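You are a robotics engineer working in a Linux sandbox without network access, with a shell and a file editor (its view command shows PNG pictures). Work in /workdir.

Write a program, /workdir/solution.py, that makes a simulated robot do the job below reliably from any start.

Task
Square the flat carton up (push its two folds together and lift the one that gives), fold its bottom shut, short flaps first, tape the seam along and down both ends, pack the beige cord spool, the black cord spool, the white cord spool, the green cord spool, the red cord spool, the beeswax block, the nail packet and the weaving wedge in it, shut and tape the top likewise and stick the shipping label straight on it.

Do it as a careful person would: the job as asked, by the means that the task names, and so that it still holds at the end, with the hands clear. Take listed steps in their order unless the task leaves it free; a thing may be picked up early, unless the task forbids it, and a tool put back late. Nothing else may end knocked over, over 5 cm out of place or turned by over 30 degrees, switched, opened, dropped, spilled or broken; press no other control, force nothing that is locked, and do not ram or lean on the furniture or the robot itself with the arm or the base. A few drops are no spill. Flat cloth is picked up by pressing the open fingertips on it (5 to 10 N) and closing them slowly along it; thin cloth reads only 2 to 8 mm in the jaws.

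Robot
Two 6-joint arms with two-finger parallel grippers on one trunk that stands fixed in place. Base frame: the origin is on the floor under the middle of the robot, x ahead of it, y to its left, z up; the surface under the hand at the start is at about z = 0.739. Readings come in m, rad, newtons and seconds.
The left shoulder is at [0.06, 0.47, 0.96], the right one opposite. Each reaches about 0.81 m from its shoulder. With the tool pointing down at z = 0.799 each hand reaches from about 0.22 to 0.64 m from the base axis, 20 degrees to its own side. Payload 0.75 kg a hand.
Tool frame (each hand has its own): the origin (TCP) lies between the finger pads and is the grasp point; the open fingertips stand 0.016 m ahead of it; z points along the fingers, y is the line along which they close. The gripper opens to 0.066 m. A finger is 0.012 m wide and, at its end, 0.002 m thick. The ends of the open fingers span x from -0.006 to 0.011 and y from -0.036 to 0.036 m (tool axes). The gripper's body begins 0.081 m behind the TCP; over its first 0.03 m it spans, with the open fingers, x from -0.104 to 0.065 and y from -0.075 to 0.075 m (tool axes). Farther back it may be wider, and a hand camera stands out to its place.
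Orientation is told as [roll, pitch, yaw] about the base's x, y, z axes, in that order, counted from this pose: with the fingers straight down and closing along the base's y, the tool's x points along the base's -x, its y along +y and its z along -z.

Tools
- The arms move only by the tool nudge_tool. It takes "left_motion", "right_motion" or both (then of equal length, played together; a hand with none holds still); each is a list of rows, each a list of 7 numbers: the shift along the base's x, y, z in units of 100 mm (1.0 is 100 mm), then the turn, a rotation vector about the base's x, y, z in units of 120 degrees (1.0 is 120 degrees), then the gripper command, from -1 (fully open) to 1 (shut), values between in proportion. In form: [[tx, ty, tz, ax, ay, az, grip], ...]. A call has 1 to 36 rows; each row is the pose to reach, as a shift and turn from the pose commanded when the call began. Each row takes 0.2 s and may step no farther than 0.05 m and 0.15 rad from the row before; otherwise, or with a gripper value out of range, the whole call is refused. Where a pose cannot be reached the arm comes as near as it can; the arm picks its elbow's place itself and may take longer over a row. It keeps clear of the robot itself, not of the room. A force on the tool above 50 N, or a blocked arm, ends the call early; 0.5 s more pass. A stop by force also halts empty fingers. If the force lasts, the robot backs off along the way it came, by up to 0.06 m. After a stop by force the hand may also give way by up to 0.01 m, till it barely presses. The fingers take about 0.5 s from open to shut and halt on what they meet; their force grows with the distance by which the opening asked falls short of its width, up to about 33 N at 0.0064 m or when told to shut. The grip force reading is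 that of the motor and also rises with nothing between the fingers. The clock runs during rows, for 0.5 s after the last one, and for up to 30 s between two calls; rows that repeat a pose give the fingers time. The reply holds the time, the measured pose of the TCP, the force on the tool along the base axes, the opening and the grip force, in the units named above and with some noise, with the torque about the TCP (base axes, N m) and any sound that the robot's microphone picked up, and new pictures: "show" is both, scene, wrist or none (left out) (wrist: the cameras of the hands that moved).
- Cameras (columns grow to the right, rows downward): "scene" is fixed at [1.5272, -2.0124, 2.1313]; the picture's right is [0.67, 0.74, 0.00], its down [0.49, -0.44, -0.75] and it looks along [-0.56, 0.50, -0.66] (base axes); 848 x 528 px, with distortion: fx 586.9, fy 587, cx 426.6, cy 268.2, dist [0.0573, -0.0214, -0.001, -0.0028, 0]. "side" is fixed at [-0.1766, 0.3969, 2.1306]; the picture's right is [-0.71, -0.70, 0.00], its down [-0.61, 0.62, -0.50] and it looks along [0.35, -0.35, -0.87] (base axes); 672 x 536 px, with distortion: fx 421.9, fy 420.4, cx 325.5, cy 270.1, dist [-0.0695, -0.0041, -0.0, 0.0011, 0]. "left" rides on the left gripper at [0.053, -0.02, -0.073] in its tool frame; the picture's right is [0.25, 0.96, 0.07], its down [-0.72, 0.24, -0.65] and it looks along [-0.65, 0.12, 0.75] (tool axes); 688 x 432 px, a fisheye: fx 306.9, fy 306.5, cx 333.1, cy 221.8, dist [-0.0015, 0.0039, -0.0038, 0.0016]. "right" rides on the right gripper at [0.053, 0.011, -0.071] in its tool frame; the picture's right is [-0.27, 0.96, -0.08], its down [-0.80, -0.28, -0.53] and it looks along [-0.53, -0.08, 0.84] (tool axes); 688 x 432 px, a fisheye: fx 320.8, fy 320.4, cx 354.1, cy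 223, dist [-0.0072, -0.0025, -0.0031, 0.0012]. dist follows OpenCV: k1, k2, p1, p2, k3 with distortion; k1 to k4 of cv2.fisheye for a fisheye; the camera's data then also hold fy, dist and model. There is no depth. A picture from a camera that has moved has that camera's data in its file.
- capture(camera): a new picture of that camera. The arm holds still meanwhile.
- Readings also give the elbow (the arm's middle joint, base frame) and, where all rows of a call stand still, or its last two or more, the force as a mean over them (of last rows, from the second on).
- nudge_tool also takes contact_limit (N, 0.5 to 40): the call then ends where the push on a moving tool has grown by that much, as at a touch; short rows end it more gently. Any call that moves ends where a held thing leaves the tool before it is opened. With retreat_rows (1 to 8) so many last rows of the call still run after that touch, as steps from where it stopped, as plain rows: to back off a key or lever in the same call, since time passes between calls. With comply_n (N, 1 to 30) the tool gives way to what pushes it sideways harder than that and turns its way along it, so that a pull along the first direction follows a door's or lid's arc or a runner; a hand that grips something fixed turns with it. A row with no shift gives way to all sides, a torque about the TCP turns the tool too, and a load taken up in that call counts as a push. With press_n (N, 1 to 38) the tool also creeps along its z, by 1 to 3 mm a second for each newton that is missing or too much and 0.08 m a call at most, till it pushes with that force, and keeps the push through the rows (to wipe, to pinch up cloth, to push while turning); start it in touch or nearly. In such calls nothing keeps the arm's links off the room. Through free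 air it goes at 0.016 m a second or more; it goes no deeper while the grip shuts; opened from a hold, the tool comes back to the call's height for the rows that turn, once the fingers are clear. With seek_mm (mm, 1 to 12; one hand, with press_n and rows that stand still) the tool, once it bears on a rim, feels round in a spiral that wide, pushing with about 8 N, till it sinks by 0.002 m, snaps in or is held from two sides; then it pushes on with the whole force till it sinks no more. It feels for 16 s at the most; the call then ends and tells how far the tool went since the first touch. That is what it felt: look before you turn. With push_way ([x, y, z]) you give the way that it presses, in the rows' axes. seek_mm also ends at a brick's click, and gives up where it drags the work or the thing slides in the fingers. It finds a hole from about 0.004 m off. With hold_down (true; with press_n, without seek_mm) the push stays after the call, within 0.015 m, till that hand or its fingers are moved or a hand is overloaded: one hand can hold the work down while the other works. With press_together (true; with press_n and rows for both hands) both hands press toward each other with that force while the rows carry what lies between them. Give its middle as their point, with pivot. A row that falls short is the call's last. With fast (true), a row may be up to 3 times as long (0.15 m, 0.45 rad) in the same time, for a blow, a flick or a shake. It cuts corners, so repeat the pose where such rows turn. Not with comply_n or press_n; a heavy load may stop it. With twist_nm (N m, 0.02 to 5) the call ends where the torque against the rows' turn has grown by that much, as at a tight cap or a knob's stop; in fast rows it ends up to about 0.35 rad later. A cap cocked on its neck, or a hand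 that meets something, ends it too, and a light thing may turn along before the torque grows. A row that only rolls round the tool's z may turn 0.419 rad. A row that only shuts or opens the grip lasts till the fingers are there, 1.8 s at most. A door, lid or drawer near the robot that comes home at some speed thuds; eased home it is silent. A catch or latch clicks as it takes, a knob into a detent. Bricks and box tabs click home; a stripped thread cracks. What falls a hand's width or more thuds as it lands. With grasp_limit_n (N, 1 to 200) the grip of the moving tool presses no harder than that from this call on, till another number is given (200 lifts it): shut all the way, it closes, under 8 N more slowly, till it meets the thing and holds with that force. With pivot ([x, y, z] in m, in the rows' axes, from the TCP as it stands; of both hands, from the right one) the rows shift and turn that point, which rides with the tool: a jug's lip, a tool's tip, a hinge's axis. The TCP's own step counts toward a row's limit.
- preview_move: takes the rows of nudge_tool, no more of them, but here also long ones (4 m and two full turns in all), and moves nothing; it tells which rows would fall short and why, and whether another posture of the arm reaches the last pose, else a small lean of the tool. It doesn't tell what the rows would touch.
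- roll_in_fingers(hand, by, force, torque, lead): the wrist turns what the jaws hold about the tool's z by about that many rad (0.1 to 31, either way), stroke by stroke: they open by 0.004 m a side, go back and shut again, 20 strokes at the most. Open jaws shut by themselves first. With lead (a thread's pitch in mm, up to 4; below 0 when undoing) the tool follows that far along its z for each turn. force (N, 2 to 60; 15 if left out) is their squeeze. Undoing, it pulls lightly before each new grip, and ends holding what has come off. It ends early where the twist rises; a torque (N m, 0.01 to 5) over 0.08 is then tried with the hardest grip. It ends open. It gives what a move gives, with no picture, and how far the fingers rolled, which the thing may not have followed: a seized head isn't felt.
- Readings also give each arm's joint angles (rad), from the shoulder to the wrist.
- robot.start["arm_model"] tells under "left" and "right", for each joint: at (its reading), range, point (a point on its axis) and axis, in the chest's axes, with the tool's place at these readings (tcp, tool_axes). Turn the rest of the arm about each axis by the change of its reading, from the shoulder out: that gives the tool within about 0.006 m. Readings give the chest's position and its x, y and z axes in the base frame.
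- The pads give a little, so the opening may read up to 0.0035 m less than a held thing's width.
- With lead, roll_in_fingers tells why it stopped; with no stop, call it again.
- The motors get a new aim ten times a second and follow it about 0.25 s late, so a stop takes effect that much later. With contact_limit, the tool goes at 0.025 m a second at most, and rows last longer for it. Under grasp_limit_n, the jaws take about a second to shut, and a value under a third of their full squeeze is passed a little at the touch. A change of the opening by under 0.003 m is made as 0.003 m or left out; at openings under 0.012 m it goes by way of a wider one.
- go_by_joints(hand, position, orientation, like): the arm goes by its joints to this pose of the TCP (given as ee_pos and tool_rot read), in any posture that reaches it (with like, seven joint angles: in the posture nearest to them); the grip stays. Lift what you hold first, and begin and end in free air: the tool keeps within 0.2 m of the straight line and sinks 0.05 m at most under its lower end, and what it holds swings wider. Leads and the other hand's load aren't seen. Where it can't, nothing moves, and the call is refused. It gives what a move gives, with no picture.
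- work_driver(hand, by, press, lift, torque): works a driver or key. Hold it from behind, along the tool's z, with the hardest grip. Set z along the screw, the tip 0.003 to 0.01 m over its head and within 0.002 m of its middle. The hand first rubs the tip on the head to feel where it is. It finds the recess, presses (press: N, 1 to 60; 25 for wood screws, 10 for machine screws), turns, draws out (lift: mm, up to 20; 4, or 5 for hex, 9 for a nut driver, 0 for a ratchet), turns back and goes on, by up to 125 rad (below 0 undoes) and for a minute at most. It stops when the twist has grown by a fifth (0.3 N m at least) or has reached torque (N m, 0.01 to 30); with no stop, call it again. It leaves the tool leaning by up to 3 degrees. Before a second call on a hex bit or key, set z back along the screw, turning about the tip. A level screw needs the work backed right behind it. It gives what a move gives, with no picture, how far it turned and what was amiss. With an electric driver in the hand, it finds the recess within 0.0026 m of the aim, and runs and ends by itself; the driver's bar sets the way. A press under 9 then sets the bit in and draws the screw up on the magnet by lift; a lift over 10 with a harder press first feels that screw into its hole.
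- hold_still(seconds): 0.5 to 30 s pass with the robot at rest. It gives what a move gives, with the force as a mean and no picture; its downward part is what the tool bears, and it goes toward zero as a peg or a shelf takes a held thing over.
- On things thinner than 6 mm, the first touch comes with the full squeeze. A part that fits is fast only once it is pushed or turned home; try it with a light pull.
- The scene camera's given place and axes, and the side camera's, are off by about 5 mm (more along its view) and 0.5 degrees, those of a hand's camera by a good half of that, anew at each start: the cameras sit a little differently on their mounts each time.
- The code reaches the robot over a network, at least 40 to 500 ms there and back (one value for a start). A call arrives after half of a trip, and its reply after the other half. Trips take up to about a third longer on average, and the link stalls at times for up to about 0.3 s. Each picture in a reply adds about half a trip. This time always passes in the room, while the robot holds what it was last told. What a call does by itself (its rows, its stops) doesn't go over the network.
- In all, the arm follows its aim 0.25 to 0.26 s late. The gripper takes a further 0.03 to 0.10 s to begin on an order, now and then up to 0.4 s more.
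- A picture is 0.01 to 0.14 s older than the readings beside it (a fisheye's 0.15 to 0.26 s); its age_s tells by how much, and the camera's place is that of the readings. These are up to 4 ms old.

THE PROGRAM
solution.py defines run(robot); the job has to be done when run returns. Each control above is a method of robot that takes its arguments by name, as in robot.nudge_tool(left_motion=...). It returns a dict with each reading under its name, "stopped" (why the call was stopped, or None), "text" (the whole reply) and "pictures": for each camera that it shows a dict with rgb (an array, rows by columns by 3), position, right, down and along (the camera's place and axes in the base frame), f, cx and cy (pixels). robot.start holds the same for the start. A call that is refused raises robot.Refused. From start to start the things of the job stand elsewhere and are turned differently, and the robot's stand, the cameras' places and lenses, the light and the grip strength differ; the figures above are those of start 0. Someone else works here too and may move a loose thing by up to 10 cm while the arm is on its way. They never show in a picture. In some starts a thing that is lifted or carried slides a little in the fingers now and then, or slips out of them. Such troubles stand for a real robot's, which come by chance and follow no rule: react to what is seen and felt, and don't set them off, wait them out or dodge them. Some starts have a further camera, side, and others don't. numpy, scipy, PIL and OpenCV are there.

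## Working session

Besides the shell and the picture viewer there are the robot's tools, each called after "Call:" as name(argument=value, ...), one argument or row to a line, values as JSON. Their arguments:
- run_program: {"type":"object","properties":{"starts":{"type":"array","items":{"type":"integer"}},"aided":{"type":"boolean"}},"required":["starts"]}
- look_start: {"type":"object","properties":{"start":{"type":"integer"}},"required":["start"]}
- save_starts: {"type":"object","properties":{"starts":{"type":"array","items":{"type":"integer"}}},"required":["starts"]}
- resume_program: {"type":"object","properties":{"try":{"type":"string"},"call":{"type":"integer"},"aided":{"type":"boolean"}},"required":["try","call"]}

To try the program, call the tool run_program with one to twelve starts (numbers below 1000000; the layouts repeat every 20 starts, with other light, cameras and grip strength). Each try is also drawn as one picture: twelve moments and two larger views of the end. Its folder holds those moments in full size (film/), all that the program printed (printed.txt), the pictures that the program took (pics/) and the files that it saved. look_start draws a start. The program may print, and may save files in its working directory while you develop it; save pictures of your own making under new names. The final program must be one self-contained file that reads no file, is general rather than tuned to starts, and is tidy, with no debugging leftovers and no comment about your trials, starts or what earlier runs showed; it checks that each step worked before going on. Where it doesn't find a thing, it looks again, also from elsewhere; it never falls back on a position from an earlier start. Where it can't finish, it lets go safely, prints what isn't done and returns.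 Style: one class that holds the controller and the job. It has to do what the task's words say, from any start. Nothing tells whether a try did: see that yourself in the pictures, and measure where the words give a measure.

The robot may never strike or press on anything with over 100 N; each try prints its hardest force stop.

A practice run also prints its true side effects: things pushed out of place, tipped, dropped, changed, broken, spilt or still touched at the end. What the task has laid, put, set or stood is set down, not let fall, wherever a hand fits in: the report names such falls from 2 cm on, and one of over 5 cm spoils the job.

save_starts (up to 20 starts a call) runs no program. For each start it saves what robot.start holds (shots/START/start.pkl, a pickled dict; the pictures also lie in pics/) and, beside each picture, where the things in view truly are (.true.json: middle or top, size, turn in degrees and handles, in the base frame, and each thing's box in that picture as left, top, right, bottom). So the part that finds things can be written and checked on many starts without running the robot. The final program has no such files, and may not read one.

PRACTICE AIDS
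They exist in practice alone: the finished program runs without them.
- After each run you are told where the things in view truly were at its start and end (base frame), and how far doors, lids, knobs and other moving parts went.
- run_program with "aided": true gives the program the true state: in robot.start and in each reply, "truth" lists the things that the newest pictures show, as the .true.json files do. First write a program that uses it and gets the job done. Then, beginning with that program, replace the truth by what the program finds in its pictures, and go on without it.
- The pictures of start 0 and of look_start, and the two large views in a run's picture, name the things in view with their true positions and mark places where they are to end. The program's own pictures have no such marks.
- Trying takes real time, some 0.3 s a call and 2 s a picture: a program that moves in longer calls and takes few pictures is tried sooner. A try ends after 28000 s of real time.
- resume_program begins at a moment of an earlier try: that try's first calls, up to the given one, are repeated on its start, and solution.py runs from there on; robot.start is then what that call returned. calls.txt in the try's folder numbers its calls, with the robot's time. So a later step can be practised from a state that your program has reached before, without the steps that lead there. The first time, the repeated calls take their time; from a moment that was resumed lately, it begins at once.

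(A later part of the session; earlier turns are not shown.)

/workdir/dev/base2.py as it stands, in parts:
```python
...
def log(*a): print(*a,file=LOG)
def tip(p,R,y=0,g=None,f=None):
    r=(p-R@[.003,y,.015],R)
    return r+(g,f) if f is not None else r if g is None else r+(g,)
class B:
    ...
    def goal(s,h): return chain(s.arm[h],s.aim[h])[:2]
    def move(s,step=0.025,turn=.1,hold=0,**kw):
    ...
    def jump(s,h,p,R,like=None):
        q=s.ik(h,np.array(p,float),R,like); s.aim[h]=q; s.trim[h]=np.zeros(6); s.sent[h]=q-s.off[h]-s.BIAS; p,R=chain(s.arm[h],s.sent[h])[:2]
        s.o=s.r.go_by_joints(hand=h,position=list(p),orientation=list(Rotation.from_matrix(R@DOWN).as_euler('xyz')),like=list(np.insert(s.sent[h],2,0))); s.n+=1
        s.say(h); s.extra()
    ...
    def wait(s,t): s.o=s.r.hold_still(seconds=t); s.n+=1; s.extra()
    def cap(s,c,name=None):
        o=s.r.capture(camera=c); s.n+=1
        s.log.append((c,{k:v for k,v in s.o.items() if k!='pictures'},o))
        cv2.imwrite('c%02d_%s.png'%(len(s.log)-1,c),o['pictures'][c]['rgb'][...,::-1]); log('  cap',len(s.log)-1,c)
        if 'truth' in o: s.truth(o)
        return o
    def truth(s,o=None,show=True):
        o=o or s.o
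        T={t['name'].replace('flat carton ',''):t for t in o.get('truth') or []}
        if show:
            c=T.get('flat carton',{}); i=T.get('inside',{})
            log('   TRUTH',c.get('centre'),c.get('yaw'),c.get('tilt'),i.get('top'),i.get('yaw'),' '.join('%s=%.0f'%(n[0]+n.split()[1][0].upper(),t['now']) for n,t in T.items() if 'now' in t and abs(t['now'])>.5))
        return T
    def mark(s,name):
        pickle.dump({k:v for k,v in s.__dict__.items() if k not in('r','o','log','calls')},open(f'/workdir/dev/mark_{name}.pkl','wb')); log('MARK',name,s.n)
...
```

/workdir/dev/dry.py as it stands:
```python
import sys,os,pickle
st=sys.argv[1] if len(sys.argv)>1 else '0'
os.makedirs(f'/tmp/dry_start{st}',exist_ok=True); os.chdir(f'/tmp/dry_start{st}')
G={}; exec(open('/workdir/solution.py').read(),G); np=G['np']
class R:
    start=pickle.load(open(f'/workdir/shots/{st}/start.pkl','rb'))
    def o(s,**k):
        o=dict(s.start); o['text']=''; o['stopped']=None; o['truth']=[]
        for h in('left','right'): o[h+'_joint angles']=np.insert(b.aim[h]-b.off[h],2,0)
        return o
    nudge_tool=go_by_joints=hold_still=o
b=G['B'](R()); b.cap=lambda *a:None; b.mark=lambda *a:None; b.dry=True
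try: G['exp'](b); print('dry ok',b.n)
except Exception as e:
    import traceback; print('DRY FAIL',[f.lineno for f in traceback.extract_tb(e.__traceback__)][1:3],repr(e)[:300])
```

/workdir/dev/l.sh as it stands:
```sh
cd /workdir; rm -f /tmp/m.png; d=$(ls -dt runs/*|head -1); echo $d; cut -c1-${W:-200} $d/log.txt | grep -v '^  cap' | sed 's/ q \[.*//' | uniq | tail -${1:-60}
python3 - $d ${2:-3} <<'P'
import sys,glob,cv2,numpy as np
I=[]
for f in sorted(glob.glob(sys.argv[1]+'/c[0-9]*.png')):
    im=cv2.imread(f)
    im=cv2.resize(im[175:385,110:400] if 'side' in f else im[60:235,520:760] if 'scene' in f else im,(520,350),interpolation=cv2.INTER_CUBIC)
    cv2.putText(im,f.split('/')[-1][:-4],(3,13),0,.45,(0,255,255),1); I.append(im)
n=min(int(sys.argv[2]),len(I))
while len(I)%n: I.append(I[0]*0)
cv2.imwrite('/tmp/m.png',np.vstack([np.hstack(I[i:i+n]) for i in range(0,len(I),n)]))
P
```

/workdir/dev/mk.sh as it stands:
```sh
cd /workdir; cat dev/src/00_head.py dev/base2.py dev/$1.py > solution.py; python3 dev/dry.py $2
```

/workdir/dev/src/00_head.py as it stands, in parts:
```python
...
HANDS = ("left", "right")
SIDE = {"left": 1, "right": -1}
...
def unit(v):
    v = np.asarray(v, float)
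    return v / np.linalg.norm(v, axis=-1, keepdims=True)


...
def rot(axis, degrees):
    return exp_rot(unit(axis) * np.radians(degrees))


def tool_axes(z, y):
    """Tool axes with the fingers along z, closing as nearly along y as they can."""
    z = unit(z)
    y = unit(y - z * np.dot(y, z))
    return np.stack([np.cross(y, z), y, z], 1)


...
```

```bash
cd /workdir && sh dev/l.sh 60 2
```

```text
runs/015_start0
#1 l t2 [0.445 0.248 0.817] e [-1  2  4] [ 0.2 -0.1 -0.2] F [-4  1  2] gap66
#2 r t4 [ 0.422 -0.214  0.808] e [ 0  0 -5] [-0.4  0.4 -0.1] F [ 5  3 -3] gap66
#3 l t7 [0.446 0.236 0.757] e [1 0 1] [ 0.2 -0.1  0.3] F [-4  2  2] gap0
#3 r t7 [ 0.423 -0.206  0.759] e [1 0 0] [ 0.2 -0.  -0.2] F [-3 -3  2] gap0
#4 l t8 [0.446 0.233 0.754] e [1 5 0] [0.  0.1 0.3] F [-12  10  16] gap0
#4 r t8 [ 0.423 -0.196  0.758] e [0 0 0] [-0.1  0.   0. ] F [-5 -4  2] gap0
#5 l t11 [0.449 0.231 0.755] e [5 3 1] [-0.3 -0.3  0.6] F [-5 21  6] gap0
#5 r t11 [ 0.422 -0.192  0.759] e [0 5 0] [ 0.2  0.2 -0.4] F [ -1 -18  -1] gap0
   TRUTH [0.437, 0.104, 0.741] -94.0 0 [0.393, 0.107, 0.828] -94.0 lW=2 bW=178
#6 l t14 [0.45  0.229 0.754] e [5 1 1] [-0.4 -0.6  0.3] F [-4 12  7] gap0
#6 r t14 [ 0.422 -0.192  0.786] e [-1  1 -2] [-0.1  0.2 -0.3] F [ 1 -8 -4] gap0
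   TRUTH [0.438, 0.103, 0.749] -94.0 4 [0.394, 0.111, 0.836] -94.0 lW=2 bW=178
#7 l t21 [0.443 0.135 0.755] e [4 7 1] [ 0.2 -0.1 -0. ] F [-5  7  7] gap0
#7 r t21 [ 0.424 -0.183  0.887] e [ 1 -1  0] [-0.2  0.1 -0.1] F [-4 -4  0] gap0
   TRUTH [0.448, 0.007, 0.741] -83.0 0 [0.404, 0.001, 0.828] -83.0 lW=2 bW=178
#9 l t26 [0.435 0.15  0.864] e [1 0 0] [ 0.1 -0.  -0.1] F [ 1 -1  3] gap55
   TRUTH [0.448, 0.007, 0.741] -83.0 0 [0.404, 0.001, 0.828] -83.0 bW=178 lW=2
#10 r t31 [ 0.42  -0.148  0.863] e [ 1  0 -1] [ 0.  -0.2 -0.3] F [1 0 1] gap55
   TRUTH [0.448, 0.007, 0.741] -83.0 0 [0.404, 0.001, 0.828] -83.0 bW=178 lW=2
#11 l t32 [0.434 0.138 0.864] e [ 1 -1  0] [ 0.  -0.  -0.1] F [-3  3  2] gap55
#11 r t32 [ 0.421 -0.138  0.864] e [2 1 0] [-0.1  0.2  0. ] F [-3 -2  3] gap55
   TRUTH [0.448, 0.007, 0.741] -83.0 0 [0.404, 0.001, 0.828] -83.0 bW=178 lW=2
#12 l t34 [0.421 0.123 0.864] e [-12 -16   0] [ 0.1 -0.4 -2.7] F [-3  2  2] gap55
#12 r t34 [ 0.409 -0.123  0.864] e [-10  15   0] [-0.1 -0.   2.2] F [-3 -2  4] gap55
   TRUTH [0.448, 0.007, 0.741] -83.0 0 [0.404, 0.001, 0.828] -83.0 bW=178 lW=2
MARK held 13
#14 l t37 [0.418 0.123 0.894] e [-15 -16   0] [ 0.2 -0.3 -3.2] F [ 3 -2 -6] gap55
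#14 r t37 [ 0.406 -0.123  0.895] e [-13  15   1] [ 0.1 -0.1  2.7] F [ 2  1 -6] gap55
   TRUTH [0.448, 0.007, 0.741] -83.0 0 [0.404, 0.001, 0.828] -83.0 bW=178 lW=2
#15 l t41 [0.417 0.122 0.95 ] e [-13 -16   3] [-0.1 -0.4 -2.5] F [-5  2  1] gap55
#15 r t41 [ 0.406 -0.126  0.954] e [-10  13   6] [ 0.3 -0.6  2.2] F [-4 -1  1] gap55
   TRUTH [0.448, 0.007, 0.741] -83.0 0 [0.404, 0.001, 0.828] -83.0 bW=178 lW=2
#16 l t44 [0.43  0.119 0.929] e [-14 -17   4] [-0.5 -0.3 -2.4] F [-6  1  1] gap55
#16 r t44 [ 0.419 -0.125  0.929] e [-10  15   4] [0.6 0.1 1.8] F [-5 -2  1] gap55
   TRUTH [0.448, 0.007, 0.741] -83.0 0 [0.404, 0.001, 0.828] -83.0 bW=178 lW=2
MARK air 17
#18 l t49 [0.42  0.134 0.928] e [-13 -16   3] [-0.2 -0.2 -2.4] F [ 6 -2 -2] gap55
#18 r t49 [ 0.424 -0.107  0.928] e [-11  15   3] [ 0.7 -0.1  1.6] F [-6 -2  0] gap55
   TRUTH [0.448, 0.007, 0.741] -83.0 0 [0.404, 0.001, 0.828] -83.0 bW=178 lW=2
#19 l t52 [0.43  0.119 0.929] e [-14 -17   4] [-0.7  0.3 -1.7] F [-5  2  0] gap55
#19 r t52 [ 0.419 -0.125  0.928] e [-10  14   3] [0.6 0.2 1.7] F [ 6  2 -4] gap55
   TRUTH [0.448, 0.007, 0.741] -83.0 0 [0.404, 0.001, 0.828] -83.0 bW=178 lW=2
#20 l t56 [0.432 0.12  0.885] e [-12 -16   3] [-0.6 -0.1 -1.6] F [1 0 2] gap55
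#20 r t56 [ 0.419 -0.124  0.886] e [-10  15   4] [0.6 0.1 1.6] F [0 1 2] gap55
   TRUTH [0.448, 0.007, 0.741] -83.0 0 [0.404, 0.001, 0.828] -83.0 bW=178 lW=2
#21 l t57 [0.444 0.137 0.88 ] e [ 1  1 -2] [ 0.2 -0.1  0.1] F [0 1 2] gap55
#21 r t57 [ 0.429 -0.137  0.881] e [ 0  2 -2] [ 0.  -0.1  0.2] F [1 1 3] gap55
#22 l t60 [0.444 0.166 0.879] e [-1  0 -3] [ 0.4  0.1 -0.3] F [ 6 -2 -4] gap55
#22 r t60 [ 0.427 -0.17   0.881] e [ 0 -1 -2] [-0.1 -0.1  0. ] F [ 3  2 -4] gap55
   TRUTH [0.448, 0.007, 0.741] -83.0 0 [0.404, 0.001, 0.828] -83.0 bW=178 lW=2
MARK stand 23
```

View /tmp/m.png

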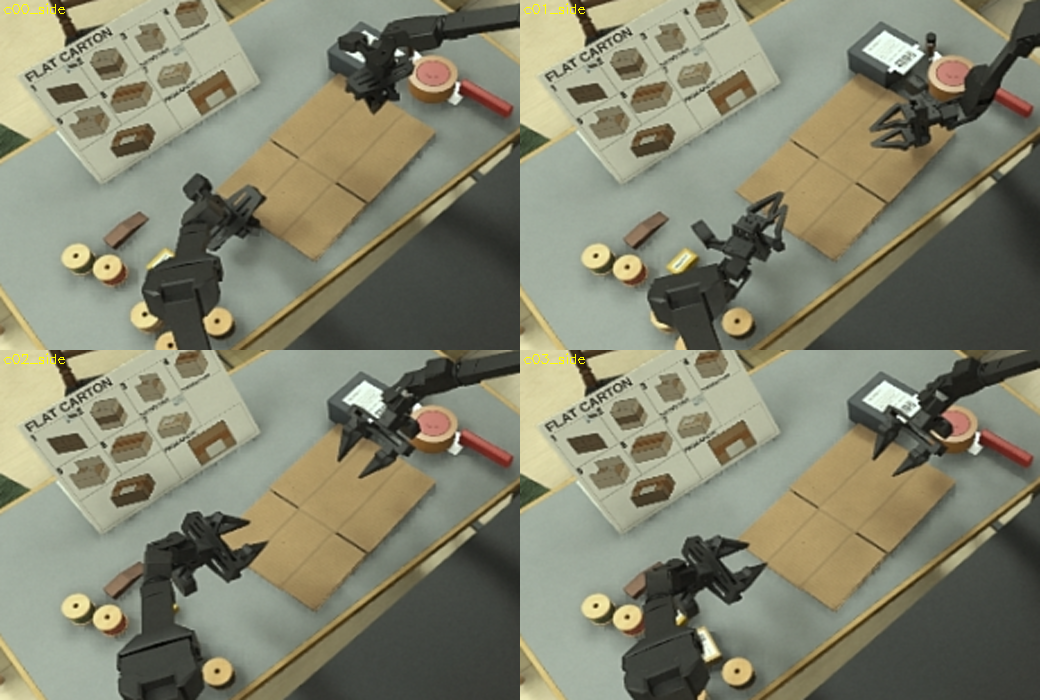

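```bash
cd /workdir
cat > dev/e9.py <<'E'
def exp(b):
    c,u,v=b.F; A=c+.12*v; C=c-.29*v; zt=c[2]
    def side(h,tilt,yaw=0):
        k=SIDE[h]; return rot(Z,k*yaw)@rot(u,-k*tilt)@tool_axes(-Z,v)
    RL=side('left',26); RR=side('right',30)
    b.jump('left',*tip(A+.02*v+.06*Z,RL)); b.jump('right',*tip(C-.02*v+.06*Z,RR))
    b.move(left=tip(A+.01*v+.004*Z,RL,g=0),right=tip(C-.01*v+.009*Z,RR,g=0),step=.01)
    slide=c[1]
    def at(a,F):
        s=np.interp(a,[30,75],[0,slide]); RR=side('right',np.interp(a,[2,90],[30,60]))
        a=np.radians(a); P=c-(.122+s)*v+.0027*Z+.17*(-v*np.cos(a)+Z*np.sin(a)); e=unit(A-s*v-P)
        return tip(A+.003*Z+(.002-s)*v,RL,f=-F*e),tip(P,RR,f=F*e)
    def arc(L,**k):
        W=[at(*x) for x in L]; b.move(left=[w[0] for w in W],right=[w[1] for w in W],step=.005,**k); b.truth()
        P=[p+R@[.003,0,.015] for p,R in map(b.pose,HANDS)]; log('span',np.linalg.norm(P[0]-P[1]))
    arc([(2,0),(2,5)],hold=1); arc([(2,22)],hold=1)
    arc([(6,22),(10,18),(14,8),(20,6),(30,5)])
    if not hasattr(b,'dry'): assert b.truth()['left wall']['now']>15
    arc([(40,3),(50,2),(60,1),(74,1)])
    c=c-slide*v; A=c+.12*v; slide=0
    H=.125
    b.move(left=[tip(A+.02*v+.03*Z,RL,f=0*Z),tip(A+.02*v+.19*Z,side('left',50)),tip(A-.03*v+.19*Z,side('left',50))],step=.02); b.truth()
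    b.move(right=at(90,0)[1],step=.005); b.truth()
    b.move(left=tip(A-.03*v+.178*Z,side('left',50),f=-3*Z),step=.005); b.cap('side')
    RR=side('right',60,15)
    b.move(right=[tip(c-.14*v+.18*Z,RR),tip(c-.14*v+H*Z,RR),tip(c-.126*v+H*Z,RR)],step=.01); b.truth()
    b.move(left=[tip(A-.03*v+.19*Z,side('left',50),f=0*Z),tip(A+.025*v+.19*Z,side('left',60)),tip(A+.02*v+H*Z,side('left',90,25),g=.06)],step=.015); b.truth()
    b.move(left=tip(c+.124*v+H*Z,side('left',90,25)),step=.004); b.truth()
    b.move(left=tip(c+.124*v+H*Z,side('left',90,25),f=-8*v),right=tip(c-.124*v+H*Z,RR,f=8*v),hold=2); b.truth(); b.cap('side')
    b.mark('held')
    def carry(h,M,pitch,yaw,tilt,shear=0):
        k=SIDE[h]; T=rot(Z,yaw)@rot(v,pitch); W=T@rot(u,-shear)
        return tip(M+T@(k*.12*v)+W@(k*.004*v+(H-.0887)*Z),W@side(h,90,tilt) if k>0 else rot(Z,yaw*.4)@side('right',60+yaw*.3,15),f=T@(-k*8*v)+.6*Z)
    M=c+.0887*Z; M2=np.array([.40,0,zt+.18])
    for W in([(M+.03*Z,0,0,25)],[(M2,20,0,25),(M2,45,0,25)],[(M2,70,0,30),(M2,90,0,40)]):
        b.move(**{h:[carry(h,*w) for w in W] for h in HANDS},step=.008,turn=.06); b.truth()
    b.cap('side'); b.mark('air')
    b.move(**{h:carry(h,M2,90,0,40,25) for h in HANDS},step=.008,turn=.04,hold=5); b.truth()
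    b.move(**{h:[carry(h,M2,90,y,45) for y in(0,15,30,45,60)] for h in HANDS},step=.008,turn=.06); b.truth()
    M3=np.array([.40,0,zt+.137])
    b.move(**{h:carry(h,M3,90,60,45,0) for h in HANDS},step=.004); b.truth()
    b.move(**{h:(*b.goal(h),None,[0,0,0]) for h in HANDS}); b.move(**{h:(b.goal(h)[0]+SIDE[h]*.03*rot(Z,60)@v,b.goal(h)[1]) for h in HANDS},step=.005)
    b.cap('side'); b.mark('stand')
E
sh dev/mk.sh e9
```

```text
DRY FAIL [241, 116] RuntimeError('no ik left wp3 4/5 [0.335 0.126 0.927] [0.829 0.041 2.209 0.64  0.134 2.425]')
```

Call:
run_program(
  starts=[0],
  aided=true,
)

```text
start 0: the program ran to its end; ended at 57 s after 21 calls; force stops 0; side effects: mo carton is still touched; picture: runs/016_start0/film.png
truly, at the start (base frame, m): flat carton middle [0.435, 0.1, 0.741], turned -93.0 degrees; beige cord spool middle [0.423, 0.411, 0.761], turned -72.0 degrees; flat carton inside top [0.39, 0.102, 0.828], turned -93.0 degrees; black cord spool middle [0.318, 0.325, 0.761], turned -52.0 degrees; white cord spool middle [0.34, 0.416, 0.761], turned 34.0 degrees; green cord spool middle [0.618, 0.433, 0.761], turned 58.0 degrees; red cord spool middle [0.554, 0.403, 0.761], turned 98.0 degrees; beeswax block middle [0.501, 0.32, 0.751], turned -81.0 degrees; nail packet middle [0.411, 0.338, 0.755], turned -13.0 degrees; weaving wedge middle [0.619, 0.325, 0.749], turned -83.0 degrees; shipping label middle [0.565, -0.292, 0.814], turned -93.0 degrees; flat carton back bottom flap middle [0.332, -0.065, 0.751], turned to 0.0 degrees (shut 90.0, open 0.0); flat carton front bottom flap middle [0.341, 0.105, 0.741], turned to 0.0 degrees (shut 90.0, open 0.0); flat carton left bottom flap middle [0.347, 0.14, 0.748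], turned to 0.0 degrees (shut 90.0, open 0.0); flat carton back wall middle [0.426, -0.07, 0.751], turned to 178.0 degrees (shut 90.0, open 0.0); flat carton left wall middle [0.436, 0.135, 0.748], turned to 2.0 degrees (shut 90.0, open 0.0)
truly, at the end (base frame, m): flat carton middle [0.427, 0.046, 0.841], turned -90.0 degrees; beige cord spool middle [0.423, 0.411, 0.761], turned -72.0 degrees; flat carton inside top [0.383, -0.026, 0.89], turned -90.0 degrees; black cord spool middle [0.318, 0.325, 0.761], turned -52.0 degrees; white cord spool middle [0.34, 0.416, 0.761], turned 34.0 degrees; green cord spool middle [0.618, 0.433, 0.761], turned 58.0 degrees; red cord spool middle [0.554, 0.403, 0.761], turned 98.0 degrees; beeswax block middle [0.501, 0.32, 0.751], turned -81.0 degrees; nail packet middle [0.411, 0.338, 0.755], turned -13.0 degrees; weaving wedge middle [0.619, 0.325, 0.749], turned -83.0 degrees; shipping label middle [0.565, -0.292, 0.814], turned -93.0 degrees; flat carton back wall middle [0.427, -0.127, 0.843], turned to 124.1 degrees (shut 90.0, open 0.0); flat carton left wall middle [0.427, 0.027, 0.943], turned to 55.9 degrees (shut 90.0, open 0.0); flat carton back bottom flap middle [0.333, -0.127, 0.843], turned to 0.0 degrees (shut 90.0, open 0.0); flat carton left bottom flap middle [0.337, 0.027, 0.943], turned to 0.0 degrees (shut 90.0, open 0.0); flat carton back top flap middle [0.521, -0.127, 0.843], turned to 0.1 degrees (shut 90.0, open 0.0)
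truly, parts that move: flat carton back bottom flap turns from 90 (shut) to 0 (open) degrees: 0 at the start, 0 to 0 on the way, 0 at the end; flat carton front bottom flap turns from 90 (shut) to 0 (open) degrees: 0 at the start, 0 to 0 on the way, -0 at the end; flat carton left bottom flap turns from 90 (shut) to 0 (open) degrees: 0 at the start, 0 to 0 on the way, 0 at the end; flat carton back wall turns from 90 (shut) to 0 (open) degrees: 178 at the start, 57.2 to 178 on the way, 124.1 at the end; flat carton left wall turns from 90 (shut) to 0 (open) degrees: 2 at the start, 2 to 122.8 on the way, 55.9 at the end; flat carton left top flap turns from 90 (shut) to 0 (open) degrees: 0 at the start, 0 to 0 on the way, 0 at the end; flat carton front top flap turns from 90 (shut) to 0 (open) degrees: 0 at the start, 0 to 0 on the way, 0 at the end; flat carton back top flap turns from 90 (shut) to 0 (open) degrees: 0 at the start, 0 to 0.1 on the way, 0.1 at the end
```

```bash
cd /workdir && sh dev/l.sh 64 2
```

```text
runs/016_start0
#1 l t2 [0.445 0.249 0.817] e [0 3 4] [ 0.4 -0.2 -0.1] F [-4  1  2] gap66
#2 r t5 [ 0.422 -0.216  0.808] e [ 1  1 -4] [-0.3  0.2  0.2] F [ 5  2 -4] gap66
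#3 l t7 [0.447 0.236 0.758] e [ 2 -1  2] [ 0.1 -0.2  0.1] F [-4  2  2] gap0
#3 r t7 [ 0.424 -0.207  0.761] e [2 1 0] [ 0.  -0.2 -0.1] F [-3 -2  2] gap0
#4 l t9 [0.447 0.228 0.755] e [2 0 0] [ 0.1 -0.3  0.2] F [-3  8  3] gap0
#4 r t9 [ 0.426 -0.198  0.761] e [3 1 0] [-0.1 -0.8  0.3] F [-2 -8  4] gap0
   TRUTH [0.434, 0.101, 0.741] -92.0 0 [0.389, 0.103, 0.828] -92.0 lW=2 bW=178
span 0.41300520100363747
#5 l t11 [0.448 0.228 0.756] e [4 0 1] [-0.2 -0.5  0.4] F [-4 24  3] gap0
#5 r t11 [ 0.426 -0.198  0.761] e [4 1 0] [-0.1 -0.6  0.1] F [ -2 -22   2] gap0
   TRUTH [0.434, 0.101, 0.741] -93.0 0 [0.39, 0.103, 0.828] -93.0 lW=2 bW=178
span 0.4122636534238735
#6 l t16 [0.45  0.229 0.756] e [5 1 1] [-0.1 -0.4  0.5] F [-2  7  2] gap0
#6 r t16 [ 0.427 -0.183  0.837] e [ 3 -5 -1] [-0.3  0.1 -0.5] F [ 1 -6 -4] gap0
   TRUTH [0.435, 0.102, 0.747] -93.0 3 [0.39, 0.108, 0.833] -93.0 lW=22 bW=158
span 0.40552101430421206
   TRUTH [0.435, 0.102, 0.747] -93.0 3 [0.39, 0.108, 0.833] -93.0 lW=22 bW=158
#7 l t21 [0.443 0.136 0.754] e [ 3  6 -1] [ 0.2 -0.1  0.3] F [-5  6  1] gap0
#7 r t21 [ 0.425 -0.181  0.915] e [ 1 -2  1] [-0.2 -0.1 -0.3] F [ 4  0 -1] gap0
   TRUTH [0.428, 0.007, 0.741] -92.0 0 [0.383, 0.009, 0.828] -92.0 lW=72 bW=108
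span 0.3416802137422649
#8 l t25 [0.441 0.104 0.937] e [ 3  3 -2] [0.3 0.1 0.4] F [-5  5  1] gap0
   TRUTH [0.43, 0.007, 0.841] -91.0 45 [0.38, -0.051, 0.901] -91.0 lW=104 bW=76
#9 r t28 [ 0.43  -0.139  0.918] e [ 4 -4 -1] [-0.6 -0.3 -0.4] F [-5 -3  1] gap0
   TRUTH [0.427, 0.012, 0.837] -93.0 48 [0.381, -0.051, 0.895] -93.0 lW=120 bW=60
#10 l t29 [0.439 0.106 0.918] e [ 1  4 -8] [0.7 0.2 0.2] F [0 2 1] gap0
   TRUTH [0.425, 0.006, 0.825] -92.0 43 [0.38, -0.052, 0.889] -92.0 lW=120 rW=120 bW=60
#12 r t33 [ 0.436 -0.132  0.916] e [14  7 44] [ 5.  -2.8 -1.5] F [-11 -10  33] gap0
   TRUTH [0.425, 0.007, 0.824] -92.0 44 [0.38, -0.052, 0.887] -92.0 lW=123 rW=123 bW=57
#13 l t37 [0.461 0.182 0.877] e [27 27 13] [-2.1  0.   4.8] F [ 0 14 13] gap62
   TRUTH [0.445, 0.082, 0.826] -101.0 44 [0.395, 0.028, 0.891] -101.0 rW=91 lW=91 bW=89
#14 l t38 [0.47  0.174 0.882] e [36 35 18] [-3.  -0.6  6.3] F [-5 19 16] gap62
   TRUTH [0.451, 0.077, 0.829] -103.0 46 [0.399, 0.023, 0.891] -103.0 rW=93 lW=93 bW=87
#15 l t41 [0.468 0.167 0.886] e [35 28 22] [-3.7 -0.5  5.5] F [-3 21 20] gap63
#15 r t41 [ 0.423 -0.13   0.879] e [0 7 7] [ 1.2 -0.2  0.2] F [ -6 -10  10] gap0
   TRUTH [0.451, 0.075, 0.83] -103.0 48 [0.394, 0.021, 0.888] -103.0 rW=99 lW=99 bW=81
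   TRUTH [0.451, 0.074, 0.83] -103.0 48 [0.393, 0.021, 0.888] -103.0 rW=99 lW=99 rT=1 bW=81
MARK held 16
#17 l t44 [0.427 0.13  0.899] e [-7 -9  5] [-0.5 -0.3 -1.7] F [ 4  2 -3] gap60
#17 r t44 [ 0.415 -0.126  0.905] e [-7 11  3] [ 0.4 -0.5  1.6] F [ 1 -1 -5] gap0
   TRUTH [0.419, 0.039, 0.835] -95.0 52 [0.367, -0.024, 0.888] -95.0 rW=117 lW=117 rT=1 bW=63
#18 l t48 [0.42  0.124 0.949] e [-10 -13   2] [-0.  -0.5 -2.1] F [-4  3  1] gap60
#18 r t48 [ 0.409 -0.125  0.957] e [-9 13  4] [ 0.6 -0.2  1.9] F [-4 -3  0] gap0
   TRUTH [0.426, 0.028, 0.879] -101.0 50 [0.368, -0.028, 0.934] -101.0 rW=120 lW=120 rT=1 bW=60
#19 l t52 [0.434 0.121 0.93 ] e [-10 -14   3] [-0.6 -0.9 -2.1] F [-6  4  1] gap60
#19 r t52 [ 0.419 -0.126  0.93 ] e [-10  13   4] [ 0.5 -0.2  1.7] F [-3 -2  2] gap0
   TRUTH [0.429, 0.023, 0.842] -113.0 47 [0.381, -0.03, 0.909] -113.0 lW=120 rW=120 bW=60 rT=1
   TRUTH [0.439, 0.033, 0.838] -100.0 54 [0.386, -0.03, 0.891] -100.0 bW=70 lW=110 rW=110
MARK air 20
#21 l t57 [0.421 0.134 0.929] e [-12 -16   2] [-0.8  0.2 -2. ] F [ 6 -3 -4] gap60
#21 r t57 [ 0.417 -0.108  0.931] e [-11  15   5] [ 0.6 -0.1  2.1] F [-3 -3  1] gap0
   TRUTH [0.427, 0.046, 0.841] -90.0 56 [0.383, -0.026, 0.89] -90.0 bW=124 lW=56
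Traceback (most recent call last):
  File "solution.py", line 189, in run
    try: exp(b)
         ~~~^^^
  File "solution.py", line 241, in exp
    b.move(**{h:[carry(h,M2,90,y,45) for y in(0,15,30,45,60)] for h in HANDS},step=.008,turn=.06); b.truth()
    ~~~~~~^^^^^^^^^^^^^^^^^^^^^^^^^^^^^^^^^^^^^^^^^^^^^^^^^^^^^^^^^^^^^^^^^^^^^^^^^^^^^^^^^^^^^^^
  File "solution.py", line 116, in move
    if qq is None: raise RuntimeError(f'no ik {h} wp{k} {i}/{n} {g[0]} {q[h]}')
                   ^^^^^^^^^^^^^^^^^^^^^^^^^^^^^^^^^^^^^^^^^^^^^^^^^^^^^^^^^^^^
RuntimeError: no ik left wp3 4/5 [0.335 0.126 0.927] [0.829 0.041 2.209 0.64  0.134 2.425]
```

View /tmp/m.png

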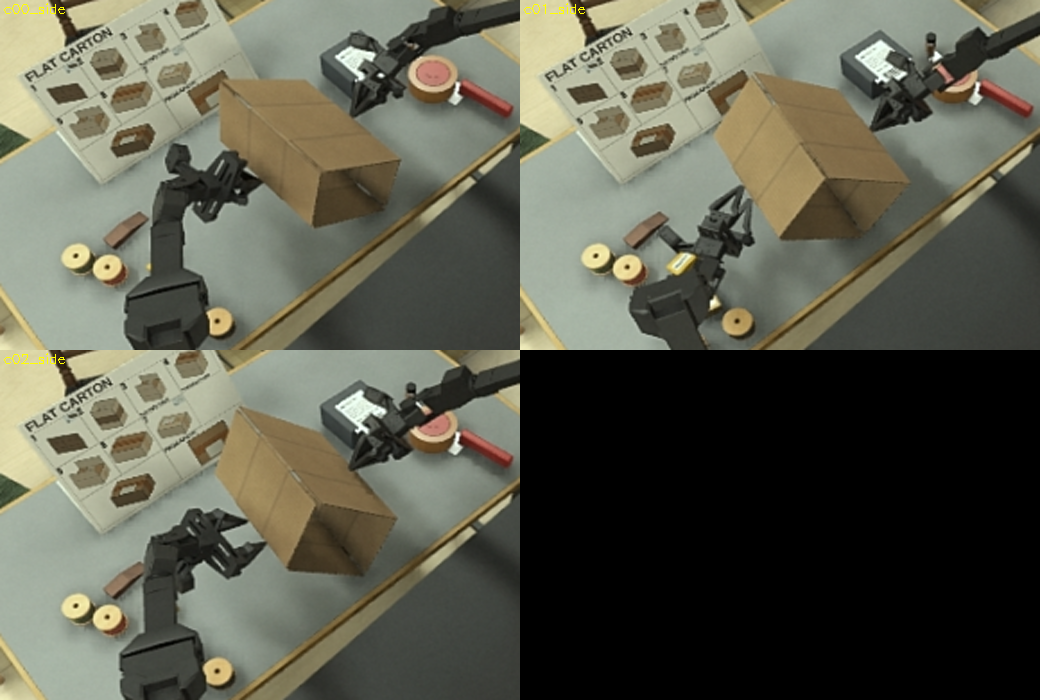

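```bash
cd /workdir
cat > dev/e9.py <<'E'
def exp(b):
    c,u,v=b.F; c=c-.025*u; A=c+.12*v; C=c-.29*v; zt=c[2]
    def side(h,tilt,yaw=0,roll=0):
        k=SIDE[h]; return rot(Z,k*yaw)@rot(u,-k*tilt)@tool_axes(-Z,v)@rot(Z,-k*roll)
    RL=side('left',26); RR=side('right',30)
    b.jump('left',*tip(A+.02*v+.06*Z,RL)); b.jump('right',*tip(C-.02*v+.06*Z,RR))
    b.move(left=tip(A+.01*v+.004*Z,RL,g=0),right=tip(C-.01*v+.009*Z,RR,g=0),step=.01)
    def at(a,F):
        a=np.radians(a); P=c-(.122)*v+.0027*Z+.17*(-v*np.cos(a)+Z*np.sin(a)); e=unit(A-P)
        return tip(A+.003*Z+.002*v,RL,f=-F*e),tip(P,RR,f=F*e)
    def go(W,**k):
        b.move(left=[w[0] for w in W],right=[w[1] for w in W],**{'step':.005,**k}); b.truth()
        P=[p+R@[.003,0,.015] for p,R in map(b.pose,HANDS)]; log('span',np.linalg.norm(P[0]-P[1]))
    def arc(L,**k): go([at(*x) for x in L],**k)
    arc([(2,0),(2,5)],hold=1); arc([(2,22)],hold=1)
    arc([(6,22),(10,20),(14,15),(20,12),(30,8)])
    if not hasattr(b,'dry'): assert b.truth()['left wall']['now']>15
    arc([(40,5),(50,4)])
    def hold(x,z,L,F,tilt,roll,yaw):
        M=np.array([x,0,zt+z]); e=rot(Z,yaw)@v
        return [tip(M+k*L/2*e,side(h,tilt,k*yaw*(.3 if k>0 else .35),roll),f=-k*F*e+.6*Z*(F>0)) for h,k in SIDE.items()]
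    go([hold(.40,.13,.32,2,45,0,0),hold(.39,.17,.26,2,55,0,0),hold(.39,.19,.222,2,60,0,0),hold(.39,.19,.222,9,60,0,0)],step=.008); b.cap('side')
    go([hold(.39,.235,.222,9,60,20,0),hold(.39,.245,.222,9,60,45,-10)],step=.008,turn=.06)
    go([hold(.40,.235,.222,9,60,70,-25),hold(.41,.19,.222,9,60,90,-50)],step=.008,turn=.06); b.cap('side')
    go([hold(.41,.161,.222,9,60,90,-50)],step=.004); b.mark('down')
    go([hold(.41,.161,.222,0,60,90,-50)])
    for L in(.26,.30,.34,.38): go([hold(.41,.161,L,0,60,90,-50)])
    b.wait(10); b.cap('side'); b.mark('stand')
E
sh dev/mk.sh e9;  grep '^#' /tmp/dry_start0/log.txt | sed 's/ e .* q / /' | tail -20
```

```text
dry ok 17
#7 l t0 [0.42  0.23  0.755] [ 0.4  0.6  1.9  0.8  0.6 -0.3]
#7 r t0 [ 0.401 -0.137  0.885] [0.6 0.3 1.8 0.6 0.8 0.2]
#8 l t0 [0.399 0.124 0.937] [ 0.5  0.3  1.9  1.4  1.  -0.5]
#8 r t0 [ 0.387 -0.124  0.937] [ 0.5  0.3  2.   1.5  0.8 -0.5]
#9 l t0 [0.418 0.122 0.99 ] [0.4 0.3 1.7 1.2 1.1 0.5]
#9 r t0 [ 0.366 -0.122  0.99 ] [0.5 0.1 2.1 1.4 0.8 0.5]
#10 l t0 [0.503 0.081 0.934] [0.4 0.8 1.1 1.1 1.3 1.4]
#10 r t0 [ 0.316 -0.08   0.934] [0.9 0.1 2.3 2.3 0.4 0.7]
#11 l t0 [0.503 0.081 0.905] [0.4 0.9 1.1 1.1 1.3 1.3]
#11 r t0 [ 0.316 -0.08   0.905] [0.9 0.2 2.3 2.4 0.5 0.5]
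#12 l t0 [0.503 0.081 0.905] [0.4 0.9 1.1 1.1 1.3 1.3]
#12 r t0 [ 0.316 -0.08   0.905] [0.9 0.2 2.3 2.4 0.5 0.5]
#13 l t0 [0.518 0.092 0.905] [0.4 0.9 1.  1.1 1.3 1.3]
#13 r t0 [ 0.301 -0.092  0.905] [0.9 0.2 2.4 2.5 0.5 0.4]
#14 l t0 [0.534 0.104 0.905] [0.4 0.9 0.9 1.1 1.4 1.3]
#14 r t0 [ 0.285 -0.104  0.905] [0.9 0.1 2.4 2.5 0.5 0.4]
#15 l t0 [0.55  0.116 0.905] [0.3 1.  0.8 1.1 1.4 1.4]
#15 r t0 [ 0.269 -0.116  0.905] [0.9 0.1 2.5 2.6 0.5 0.3]
#16 l t0 [0.566 0.128 0.905] [0.3 1.1 0.7 1.1 1.5 1.4]
#16 r t0 [ 0.253 -0.128  0.905] [0.9 0.  2.6 2.6 0.5 0.3]
```

Call:
run_program(
  starts=[0],
  aided=true,
)

```text
start 0: the program ran to its end; ended at 60 s after 20 calls; force stops 0; side effects: none; picture: runs/017_start0/film.png
truly, at the start (base frame, m): flat carton middle [0.435, 0.1, 0.741], turned -93.0 degrees; beige cord spool middle [0.423, 0.411, 0.761], turned -72.0 degrees; flat carton inside top [0.39, 0.102, 0.828], turned -93.0 degrees; black cord spool middle [0.318, 0.325, 0.761], turned -52.0 degrees; white cord spool middle [0.34, 0.416, 0.761], turned 34.0 degrees; green cord spool middle [0.618, 0.433, 0.761], turned 58.0 degrees; red cord spool middle [0.554, 0.403, 0.761], turned 98.0 degrees; beeswax block middle [0.501, 0.32, 0.751], turned -81.0 degrees; nail packet middle [0.411, 0.338, 0.755], turned -13.0 degrees; weaving wedge middle [0.619, 0.325, 0.749], turned -83.0 degrees; shipping label middle [0.565, -0.292, 0.814], turned -93.0 degrees; flat carton back bottom flap middle [0.332, -0.065, 0.751], turned to 0.0 degrees (shut 90.0, open 0.0); flat carton front bottom flap middle [0.341, 0.105, 0.741], turned to 0.0 degrees (shut 90.0, open 0.0); flat carton left bottom flap middle [0.347, 0.14, 0.748], turned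 to 0.0 degrees (shut 90.0, open 0.0); flat carton back wall middle [0.426, -0.07, 0.751], turned to 178.0 degrees (shut 90.0, open 0.0); flat carton left wall middle [0.436, 0.135, 0.748], turned to 2.0 degrees (shut 90.0, open 0.0)
truly, at the end (base frame, m): flat carton middle [0.402, 0.085, 0.876], turned 180.0 degrees; beige cord spool middle [0.423, 0.411, 0.761], turned -72.0 degrees; flat carton inside top [0.402, -0.001, 0.92], turned 180.0 degrees; black cord spool middle [0.318, 0.325, 0.761], turned -52.0 degrees; white cord spool middle [0.34, 0.416, 0.761], turned 34.0 degrees; green cord spool middle [0.618, 0.433, 0.761], turned 58.0 degrees; red cord spool middle [0.554, 0.403, 0.761], turned 98.0 degrees; beeswax block middle [0.501, 0.32, 0.751], turned -81.0 degrees; nail packet middle [0.411, 0.338, 0.755], turned -13.0 degrees; weaving wedge middle [0.619, 0.325, 0.749], turned -83.0 degrees; shipping label middle [0.565, -0.292, 0.814], turned -93.0 degrees; flat carton left wall middle [0.531, -0.001, 0.876], turned to 95.1 degrees (shut 90.0, open 0.0); flat carton right wall middle [0.288, -0.001, 0.876], turned to 95.1 degrees (shut 90.0, open 0.0); flat carton right bottom flap middle [0.287, -0.001, 0.966], turned to -1.4 degrees (shut 90.0, open 0.0); flat carton left bottom flap middle [0.531, -0.001, 0.966], turned to -0.1 degrees (shut 90.0, open 0.0); flat carton back wall middle [0.417, -0.088, 0.876], turned to 84.9 degrees (shut 90.0, open 0.0)
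truly, parts that move: flat carton back bottom flap turns from 90 (shut) to 0 (open) degrees: 0 at the start, -0.6 to 0 on the way, -0.6 at the end; flat carton front bottom flap turns from 90 (shut) to 0 (open) degrees: 0 at the start, -0.1 to 0 on the way, -0.1 at the end; flat carton left bottom flap turns from 90 (shut) to 0 (open) degrees: 0 at the start, -0.1 to 0 on the way, -0.1 at the end; flat carton back wall turns from 90 (shut) to 0 (open) degrees: 178 at the start, 53.3 to 178 on the way, 84.9 at the end; flat carton left wall turns from 90 (shut) to 0 (open) degrees: 2 at the start, 2 to 134.5 on the way, 95.1 at the end; flat carton left top flap turns from 90 (shut) to 0 (open) degrees: 0 at the start, 0 to 0 on the way, 0 at the end; flat carton front top flap turns from 90 (shut) to 0 (open) degrees: 0 at the start, 0 to 0 on the way, 0 at the end; flat carton right wall turns from 90 (shut) to 0 (open) degrees: 126.7 at the start, 95.1 to 134.5 on the way, 95.1 at the end
```

```bash
cd /workdir && sh dev/l.sh 54 3
```

```text
runs/017_start0
#5 l t11 [0.425 0.228 0.757] e [ 5 -1  2] [-0.3 -0.9  0. ] F [-2 22  2] gap0
#5 r t11 [ 0.402 -0.197  0.761] e [5 1 1] [-0.  -0.6 -0.5] F [ -2 -21   2] gap0
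   TRUTH [0.438, 0.1, 0.741] -93.0 0 [0.393, 0.102, 0.828] -93.0 lW=2 bW=178
span 0.4114589561203973
#6 l t16 [0.424 0.227 0.757] e [ 4 -2  1] [-0.4 -0.6  0.1] F [-4  9  2] gap0
#6 r t16 [ 0.4   -0.177  0.84 ] e [ 1 -1  0] [ 0.3  0.2 -0.3] F [ 0 -6 -2] gap0
   TRUTH [0.436, 0.098, 0.741] -94.0 0 [0.392, 0.101, 0.828] -94.0 lW=30 bW=150
span 0.39916404187989724
   TRUTH [0.436, 0.098, 0.741] -94.0 0 [0.392, 0.101, 0.828] -94.0 lW=30 bW=150
#7 l t19 [0.423 0.228 0.756] e [ 4 -1  1] [-0.1 -0.4  0.3] F [-3  6  0] gap0
#7 r t19 [ 0.403 -0.14   0.884] e [ 3 -3  0] [-0.   0.  -0.6] F [ 0 -4 -2] gap0
   TRUTH [0.436, 0.098, 0.741] -93.0 0 [0.392, 0.1, 0.828] -93.0 lW=50 bW=130
span 0.3772771409032672
#8 l t26 [0.389 0.111 0.939] e [-10 -12   2] [-0.5  0.2 -1.7] F [ 1  1 -4] gap0
#8 r t26 [ 0.378 -0.113  0.939] e [-8 11  2] [0.7 0.2 1.4] F [ 0  0 -4] gap0
   TRUTH [0.401, 0.012, 0.845] -95.0 45 [0.355, -0.047, 0.908] -95.0 lW=127 bW=53
span 0.19881794087313376
   TRUTH [0.4, 0.012, 0.845] -95.0 46 [0.354, -0.047, 0.908] -95.0 lW=127 rW=127 bW=53
#10 l t31 [0.402 0.106 0.992] e [-16 -16   2] [-0.2  0.1 -2.8] F [-5  4 -1] gap0
#10 r t31 [ 0.361 -0.115  0.995] e [-5  8  5] [ 1.  -0.4  0.6] F [ 4  2 -1] gap0
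   TRUTH [0.352, 0.015, 0.899] -131.0 63 [0.357, -0.053, 0.969] -131.0 lW=127 rW=127
span 0.19615334591279748
#11 l t36 [0.477 0.055 0.936] e [-26 -26   2] [-0.4  0.1 -3.8] F [-7  6  3] gap0
#11 r t36 [ 0.326 -0.083  0.939] e [10 -3  5] [ 0.5 -0.4 -1.2] F [ 0 -2  3] gap0
   TRUTH [0.352, 0.055, 0.876] 175.0 90 [0.344, -0.032, 0.92] 175.0 rB=-2 lW=131 rW=131
span 0.17832889829328297
   TRUTH [0.352, 0.055, 0.876] 175.0 90 [0.344, -0.031, 0.92] 175.0 rB=-2 lW=131 rW=131
#13 l t39 [0.478 0.049 0.931] e [-25 -32  26] [-3.  -0.6 -3.8] F [ 0  3 19] gap0
#13 r t39 [ 0.331 -0.076  0.933] e [15  4 28] [ 3.9 -1.6 -1.8] F [-2 -1 16] gap0
   TRUTH [0.353, 0.055, 0.876] 172.0 90 [0.341, -0.031, 0.92] 172.0 rB=-2 rW=134 lW=134
span 0.16772200738450793
MARK down 13
#14 l t41 [0.503 0.081 0.902] e [ 0  0 -3] [-0.1  0.1  0.1] F [-2  1  2] gap0
#14 r t41 [ 0.327 -0.074  0.933] e [10  7 28] [ 4.  -1.8 -1. ] F [ 0 -2 18] gap0
   TRUTH [0.377, 0.077, 0.878] 174.0 91 [0.367, -0.01, 0.921] 174.0 rB=-2 lW=123 rW=123 bB=-1
span 0.21188937376946781
#15 l t43 [0.519 0.093 0.901] e [ 1  1 -4] [ 0.3 -0.1  0.1] F [-9  3  0] gap0
#15 r t43 [ 0.302 -0.09   0.911] e [1 2 6] [ 0.9 -0.6 -0.1] F [ 2  3 -3] gap0
   TRUTH [0.392, 0.085, 0.876] 176.0 90 [0.387, -0.002, 0.92] 176.0 lW=106 rW=106 rB=-1 bW=74
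span 0.26016359159336044
#16 l t45 [0.534 0.106 0.902] e [ 0  2 -3] [ 0.3 -0.1 -0. ] F [-10   3   1] gap0
#16 r t45 [ 0.286 -0.104  0.907] e [0 0 2] [ 0.2 -0.2 -0. ] F [ 4  4 -3] gap0
   TRUTH [0.402, 0.085, 0.876] 180.0 90 [0.402, -0.001, 0.92] 180.0 lW=95 rW=95 rB=-1 bW=85
span 0.30109062236415307
#17 l t47 [0.55  0.118 0.902] e [ 0  1 -3] [ 0.2 -0.1 -0.1] F [-12   3   1] gap0
#17 r t47 [ 0.27  -0.116  0.909] e [0 0 4] [ 0.3 -0.5 -0.1] F [ 4  4 -2] gap0
   TRUTH [0.402, 0.085, 0.876] 180.0 90 [0.402, -0.001, 0.92] 180.0 lW=95 rW=95 rB=-1 bW=85
span 0.3401134289560579
#18 l t49 [0.567 0.13  0.902] e [ 1  2 -3] [ 0.2 -0.2 -0.2] F [-13   4   1] gap0
#18 r t49 [ 0.253 -0.127  0.909] e [0 1 4] [ 0.5 -0.5  0. ] F [ 3  3 -4] gap0
   TRUTH [0.402, 0.085, 0.876] 180.0 90 [0.402, -0.001, 0.92] 180.0 lW=95 rW=95 rB=-1 bW=85
span 0.3807582012195057
   TRUTH [0.402, 0.085, 0.876] 180.0 90 [0.402, -0.001, 0.92] 180.0 lW=95 rW=95 rB=-1 bW=85
MARK stand 20
```

View /tmp/m.png

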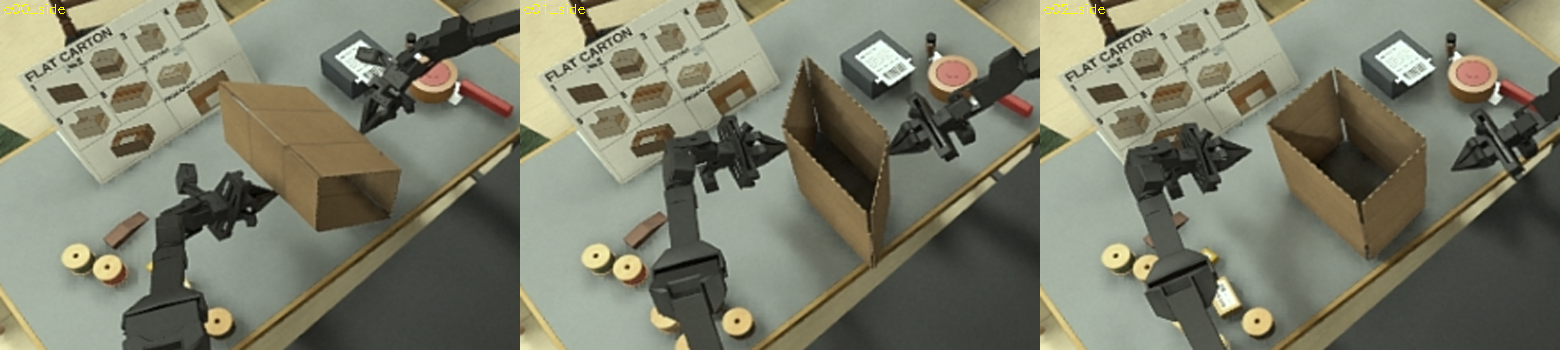

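```bash
cd /workdir
cat >> dev/base2.py <<'E'
def boxpose(b):
    T=b.truth(show=False); c=np.array(T['flat carton']['centre']); i=np.array(T['inside']['top'])
    w=unit(np.array([t['axis'] for n,t in T.items() if n.endswith('wall')][0])); w*=np.sign(w@(i-c))
    return c,w,unit(i-c-w*(w@(i-c)))
E
cat > dev/e9.py <<'E'
def exp(b):
    c,u,v=b.F; c=c-.018*u; A=c+.12*v; C=c-.29*v; zt=c[2]; dry=hasattr(b,'dry')
    def side(h,tilt,yaw=0,roll=0):
        k=SIDE[h]; return rot(Z,k*yaw)@rot(u,-k*tilt)@tool_axes(-Z,v)@rot(Z,-k*roll)
    RL=side('left',26); RR=side('right',30)
    b.jump('left',*tip(A+.02*v+.06*Z,RL)); b.jump('right',*tip(C-.02*v+.06*Z,RR))
    b.move(left=tip(A+.01*v+.004*Z,RL,g=0),right=tip(C-.01*v+.009*Z,RR,g=0),step=.01)
    def at(a,F):
        a=np.radians(a); P=c-(.122)*v+.0027*Z+.17*(-v*np.cos(a)+Z*np.sin(a)); e=unit(A-P)
        return tip(A+.003*Z+.002*v,RL,f=-F*e),tip(P,RR,f=F*e)
    def go(W,**k):
        b.move(left=[w[0] for w in W],right=[w[1] for w in W],**{'step':.005,'quiet':True,**k}); b.truth()
        P=[p+R@[.003,0,.015] for p,R in map(b.pose,HANDS)]
        try: cc,w,n=boxpose(b); log('#',b.n,'span %.4f'%np.linalg.norm(P[0]-P[1]),'along',(P-cc)@w,'w',w)
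        except Exception: pass
    def arc(L,**k): go([at(*x) for x in L],**k)
    arc([(2,0),(2,5)],hold=1); arc([(2,22)],hold=1)
    arc([(6,22),(10,20),(14,15),(20,12),(30,7)])
    if not dry: assert b.truth()['left wall']['now']>15
    y0=np.degrees(np.arctan2(-v[0],v[1]))
    def hold(x,z,th,F,tilt,roll,yaw):
        M=np.array([x,0,zt+z]); yaw=yaw-y0*min(1,roll/60); e=rot(Z,yaw)@v; L=np.hypot(.24+.17*np.cos(np.radians(th)),.17*np.sin(np.radians(th)))+.004
        return [tip(M+k*L/2*e,side(h,tilt,k*yaw*.35,roll),f=-k*F*e+.6*Z*(F>0)) for h,k in SIDE.items()]
    k=dict(step=.008,turn=.08)
    go([hold(.41,.10,42,1,40,0,0)],**k)
    go([hold(.40,.15,46,1,50,30,0)],**k)
    go([hold(.39,.178,50,1,55,60,0)],**k)
    go([hold(.38,.17,55,1,60,90,10)],**k)
    go([hold(.38,.158,65,1,60,90,35)],**k)
    go([hold(.38,.155,90,0,60,90,35)],**k)
    for th in(40,110,60,127,70): go([hold(.38,.155,th,0,60,90,35)],**k)
    b.wait(10); b.cap('side' if 'side' in b.r.start['pictures'] else 'scene'); b.mark('stand%d'%b.st)
E
sh dev/mk.sh e9 3; sh dev/mk.sh e9 11; sh dev/mk.sh e9;  grep '^#' /tmp/dry_start0/log.txt | sed 's/ e .* q / /' | tail -20
```

```text
dry ok 18
dry ok 18
dry ok 18
#1 l t0 [0.428 0.247 0.812] [ 0.3  0.4  1.9  0.7  0.8 -0.2]
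#2 r t0 [ 0.404 -0.216  0.812] [ 0.4  0.4  2.   0.8  0.6 -0.2]
#3 l t0 [0.427 0.237 0.756] [ 0.4  0.6  1.9  0.8  0.6 -0.3]
#3 r t0 [ 0.404 -0.206  0.761] [ 0.4  0.6  2.   1.   0.6 -0.4]
```

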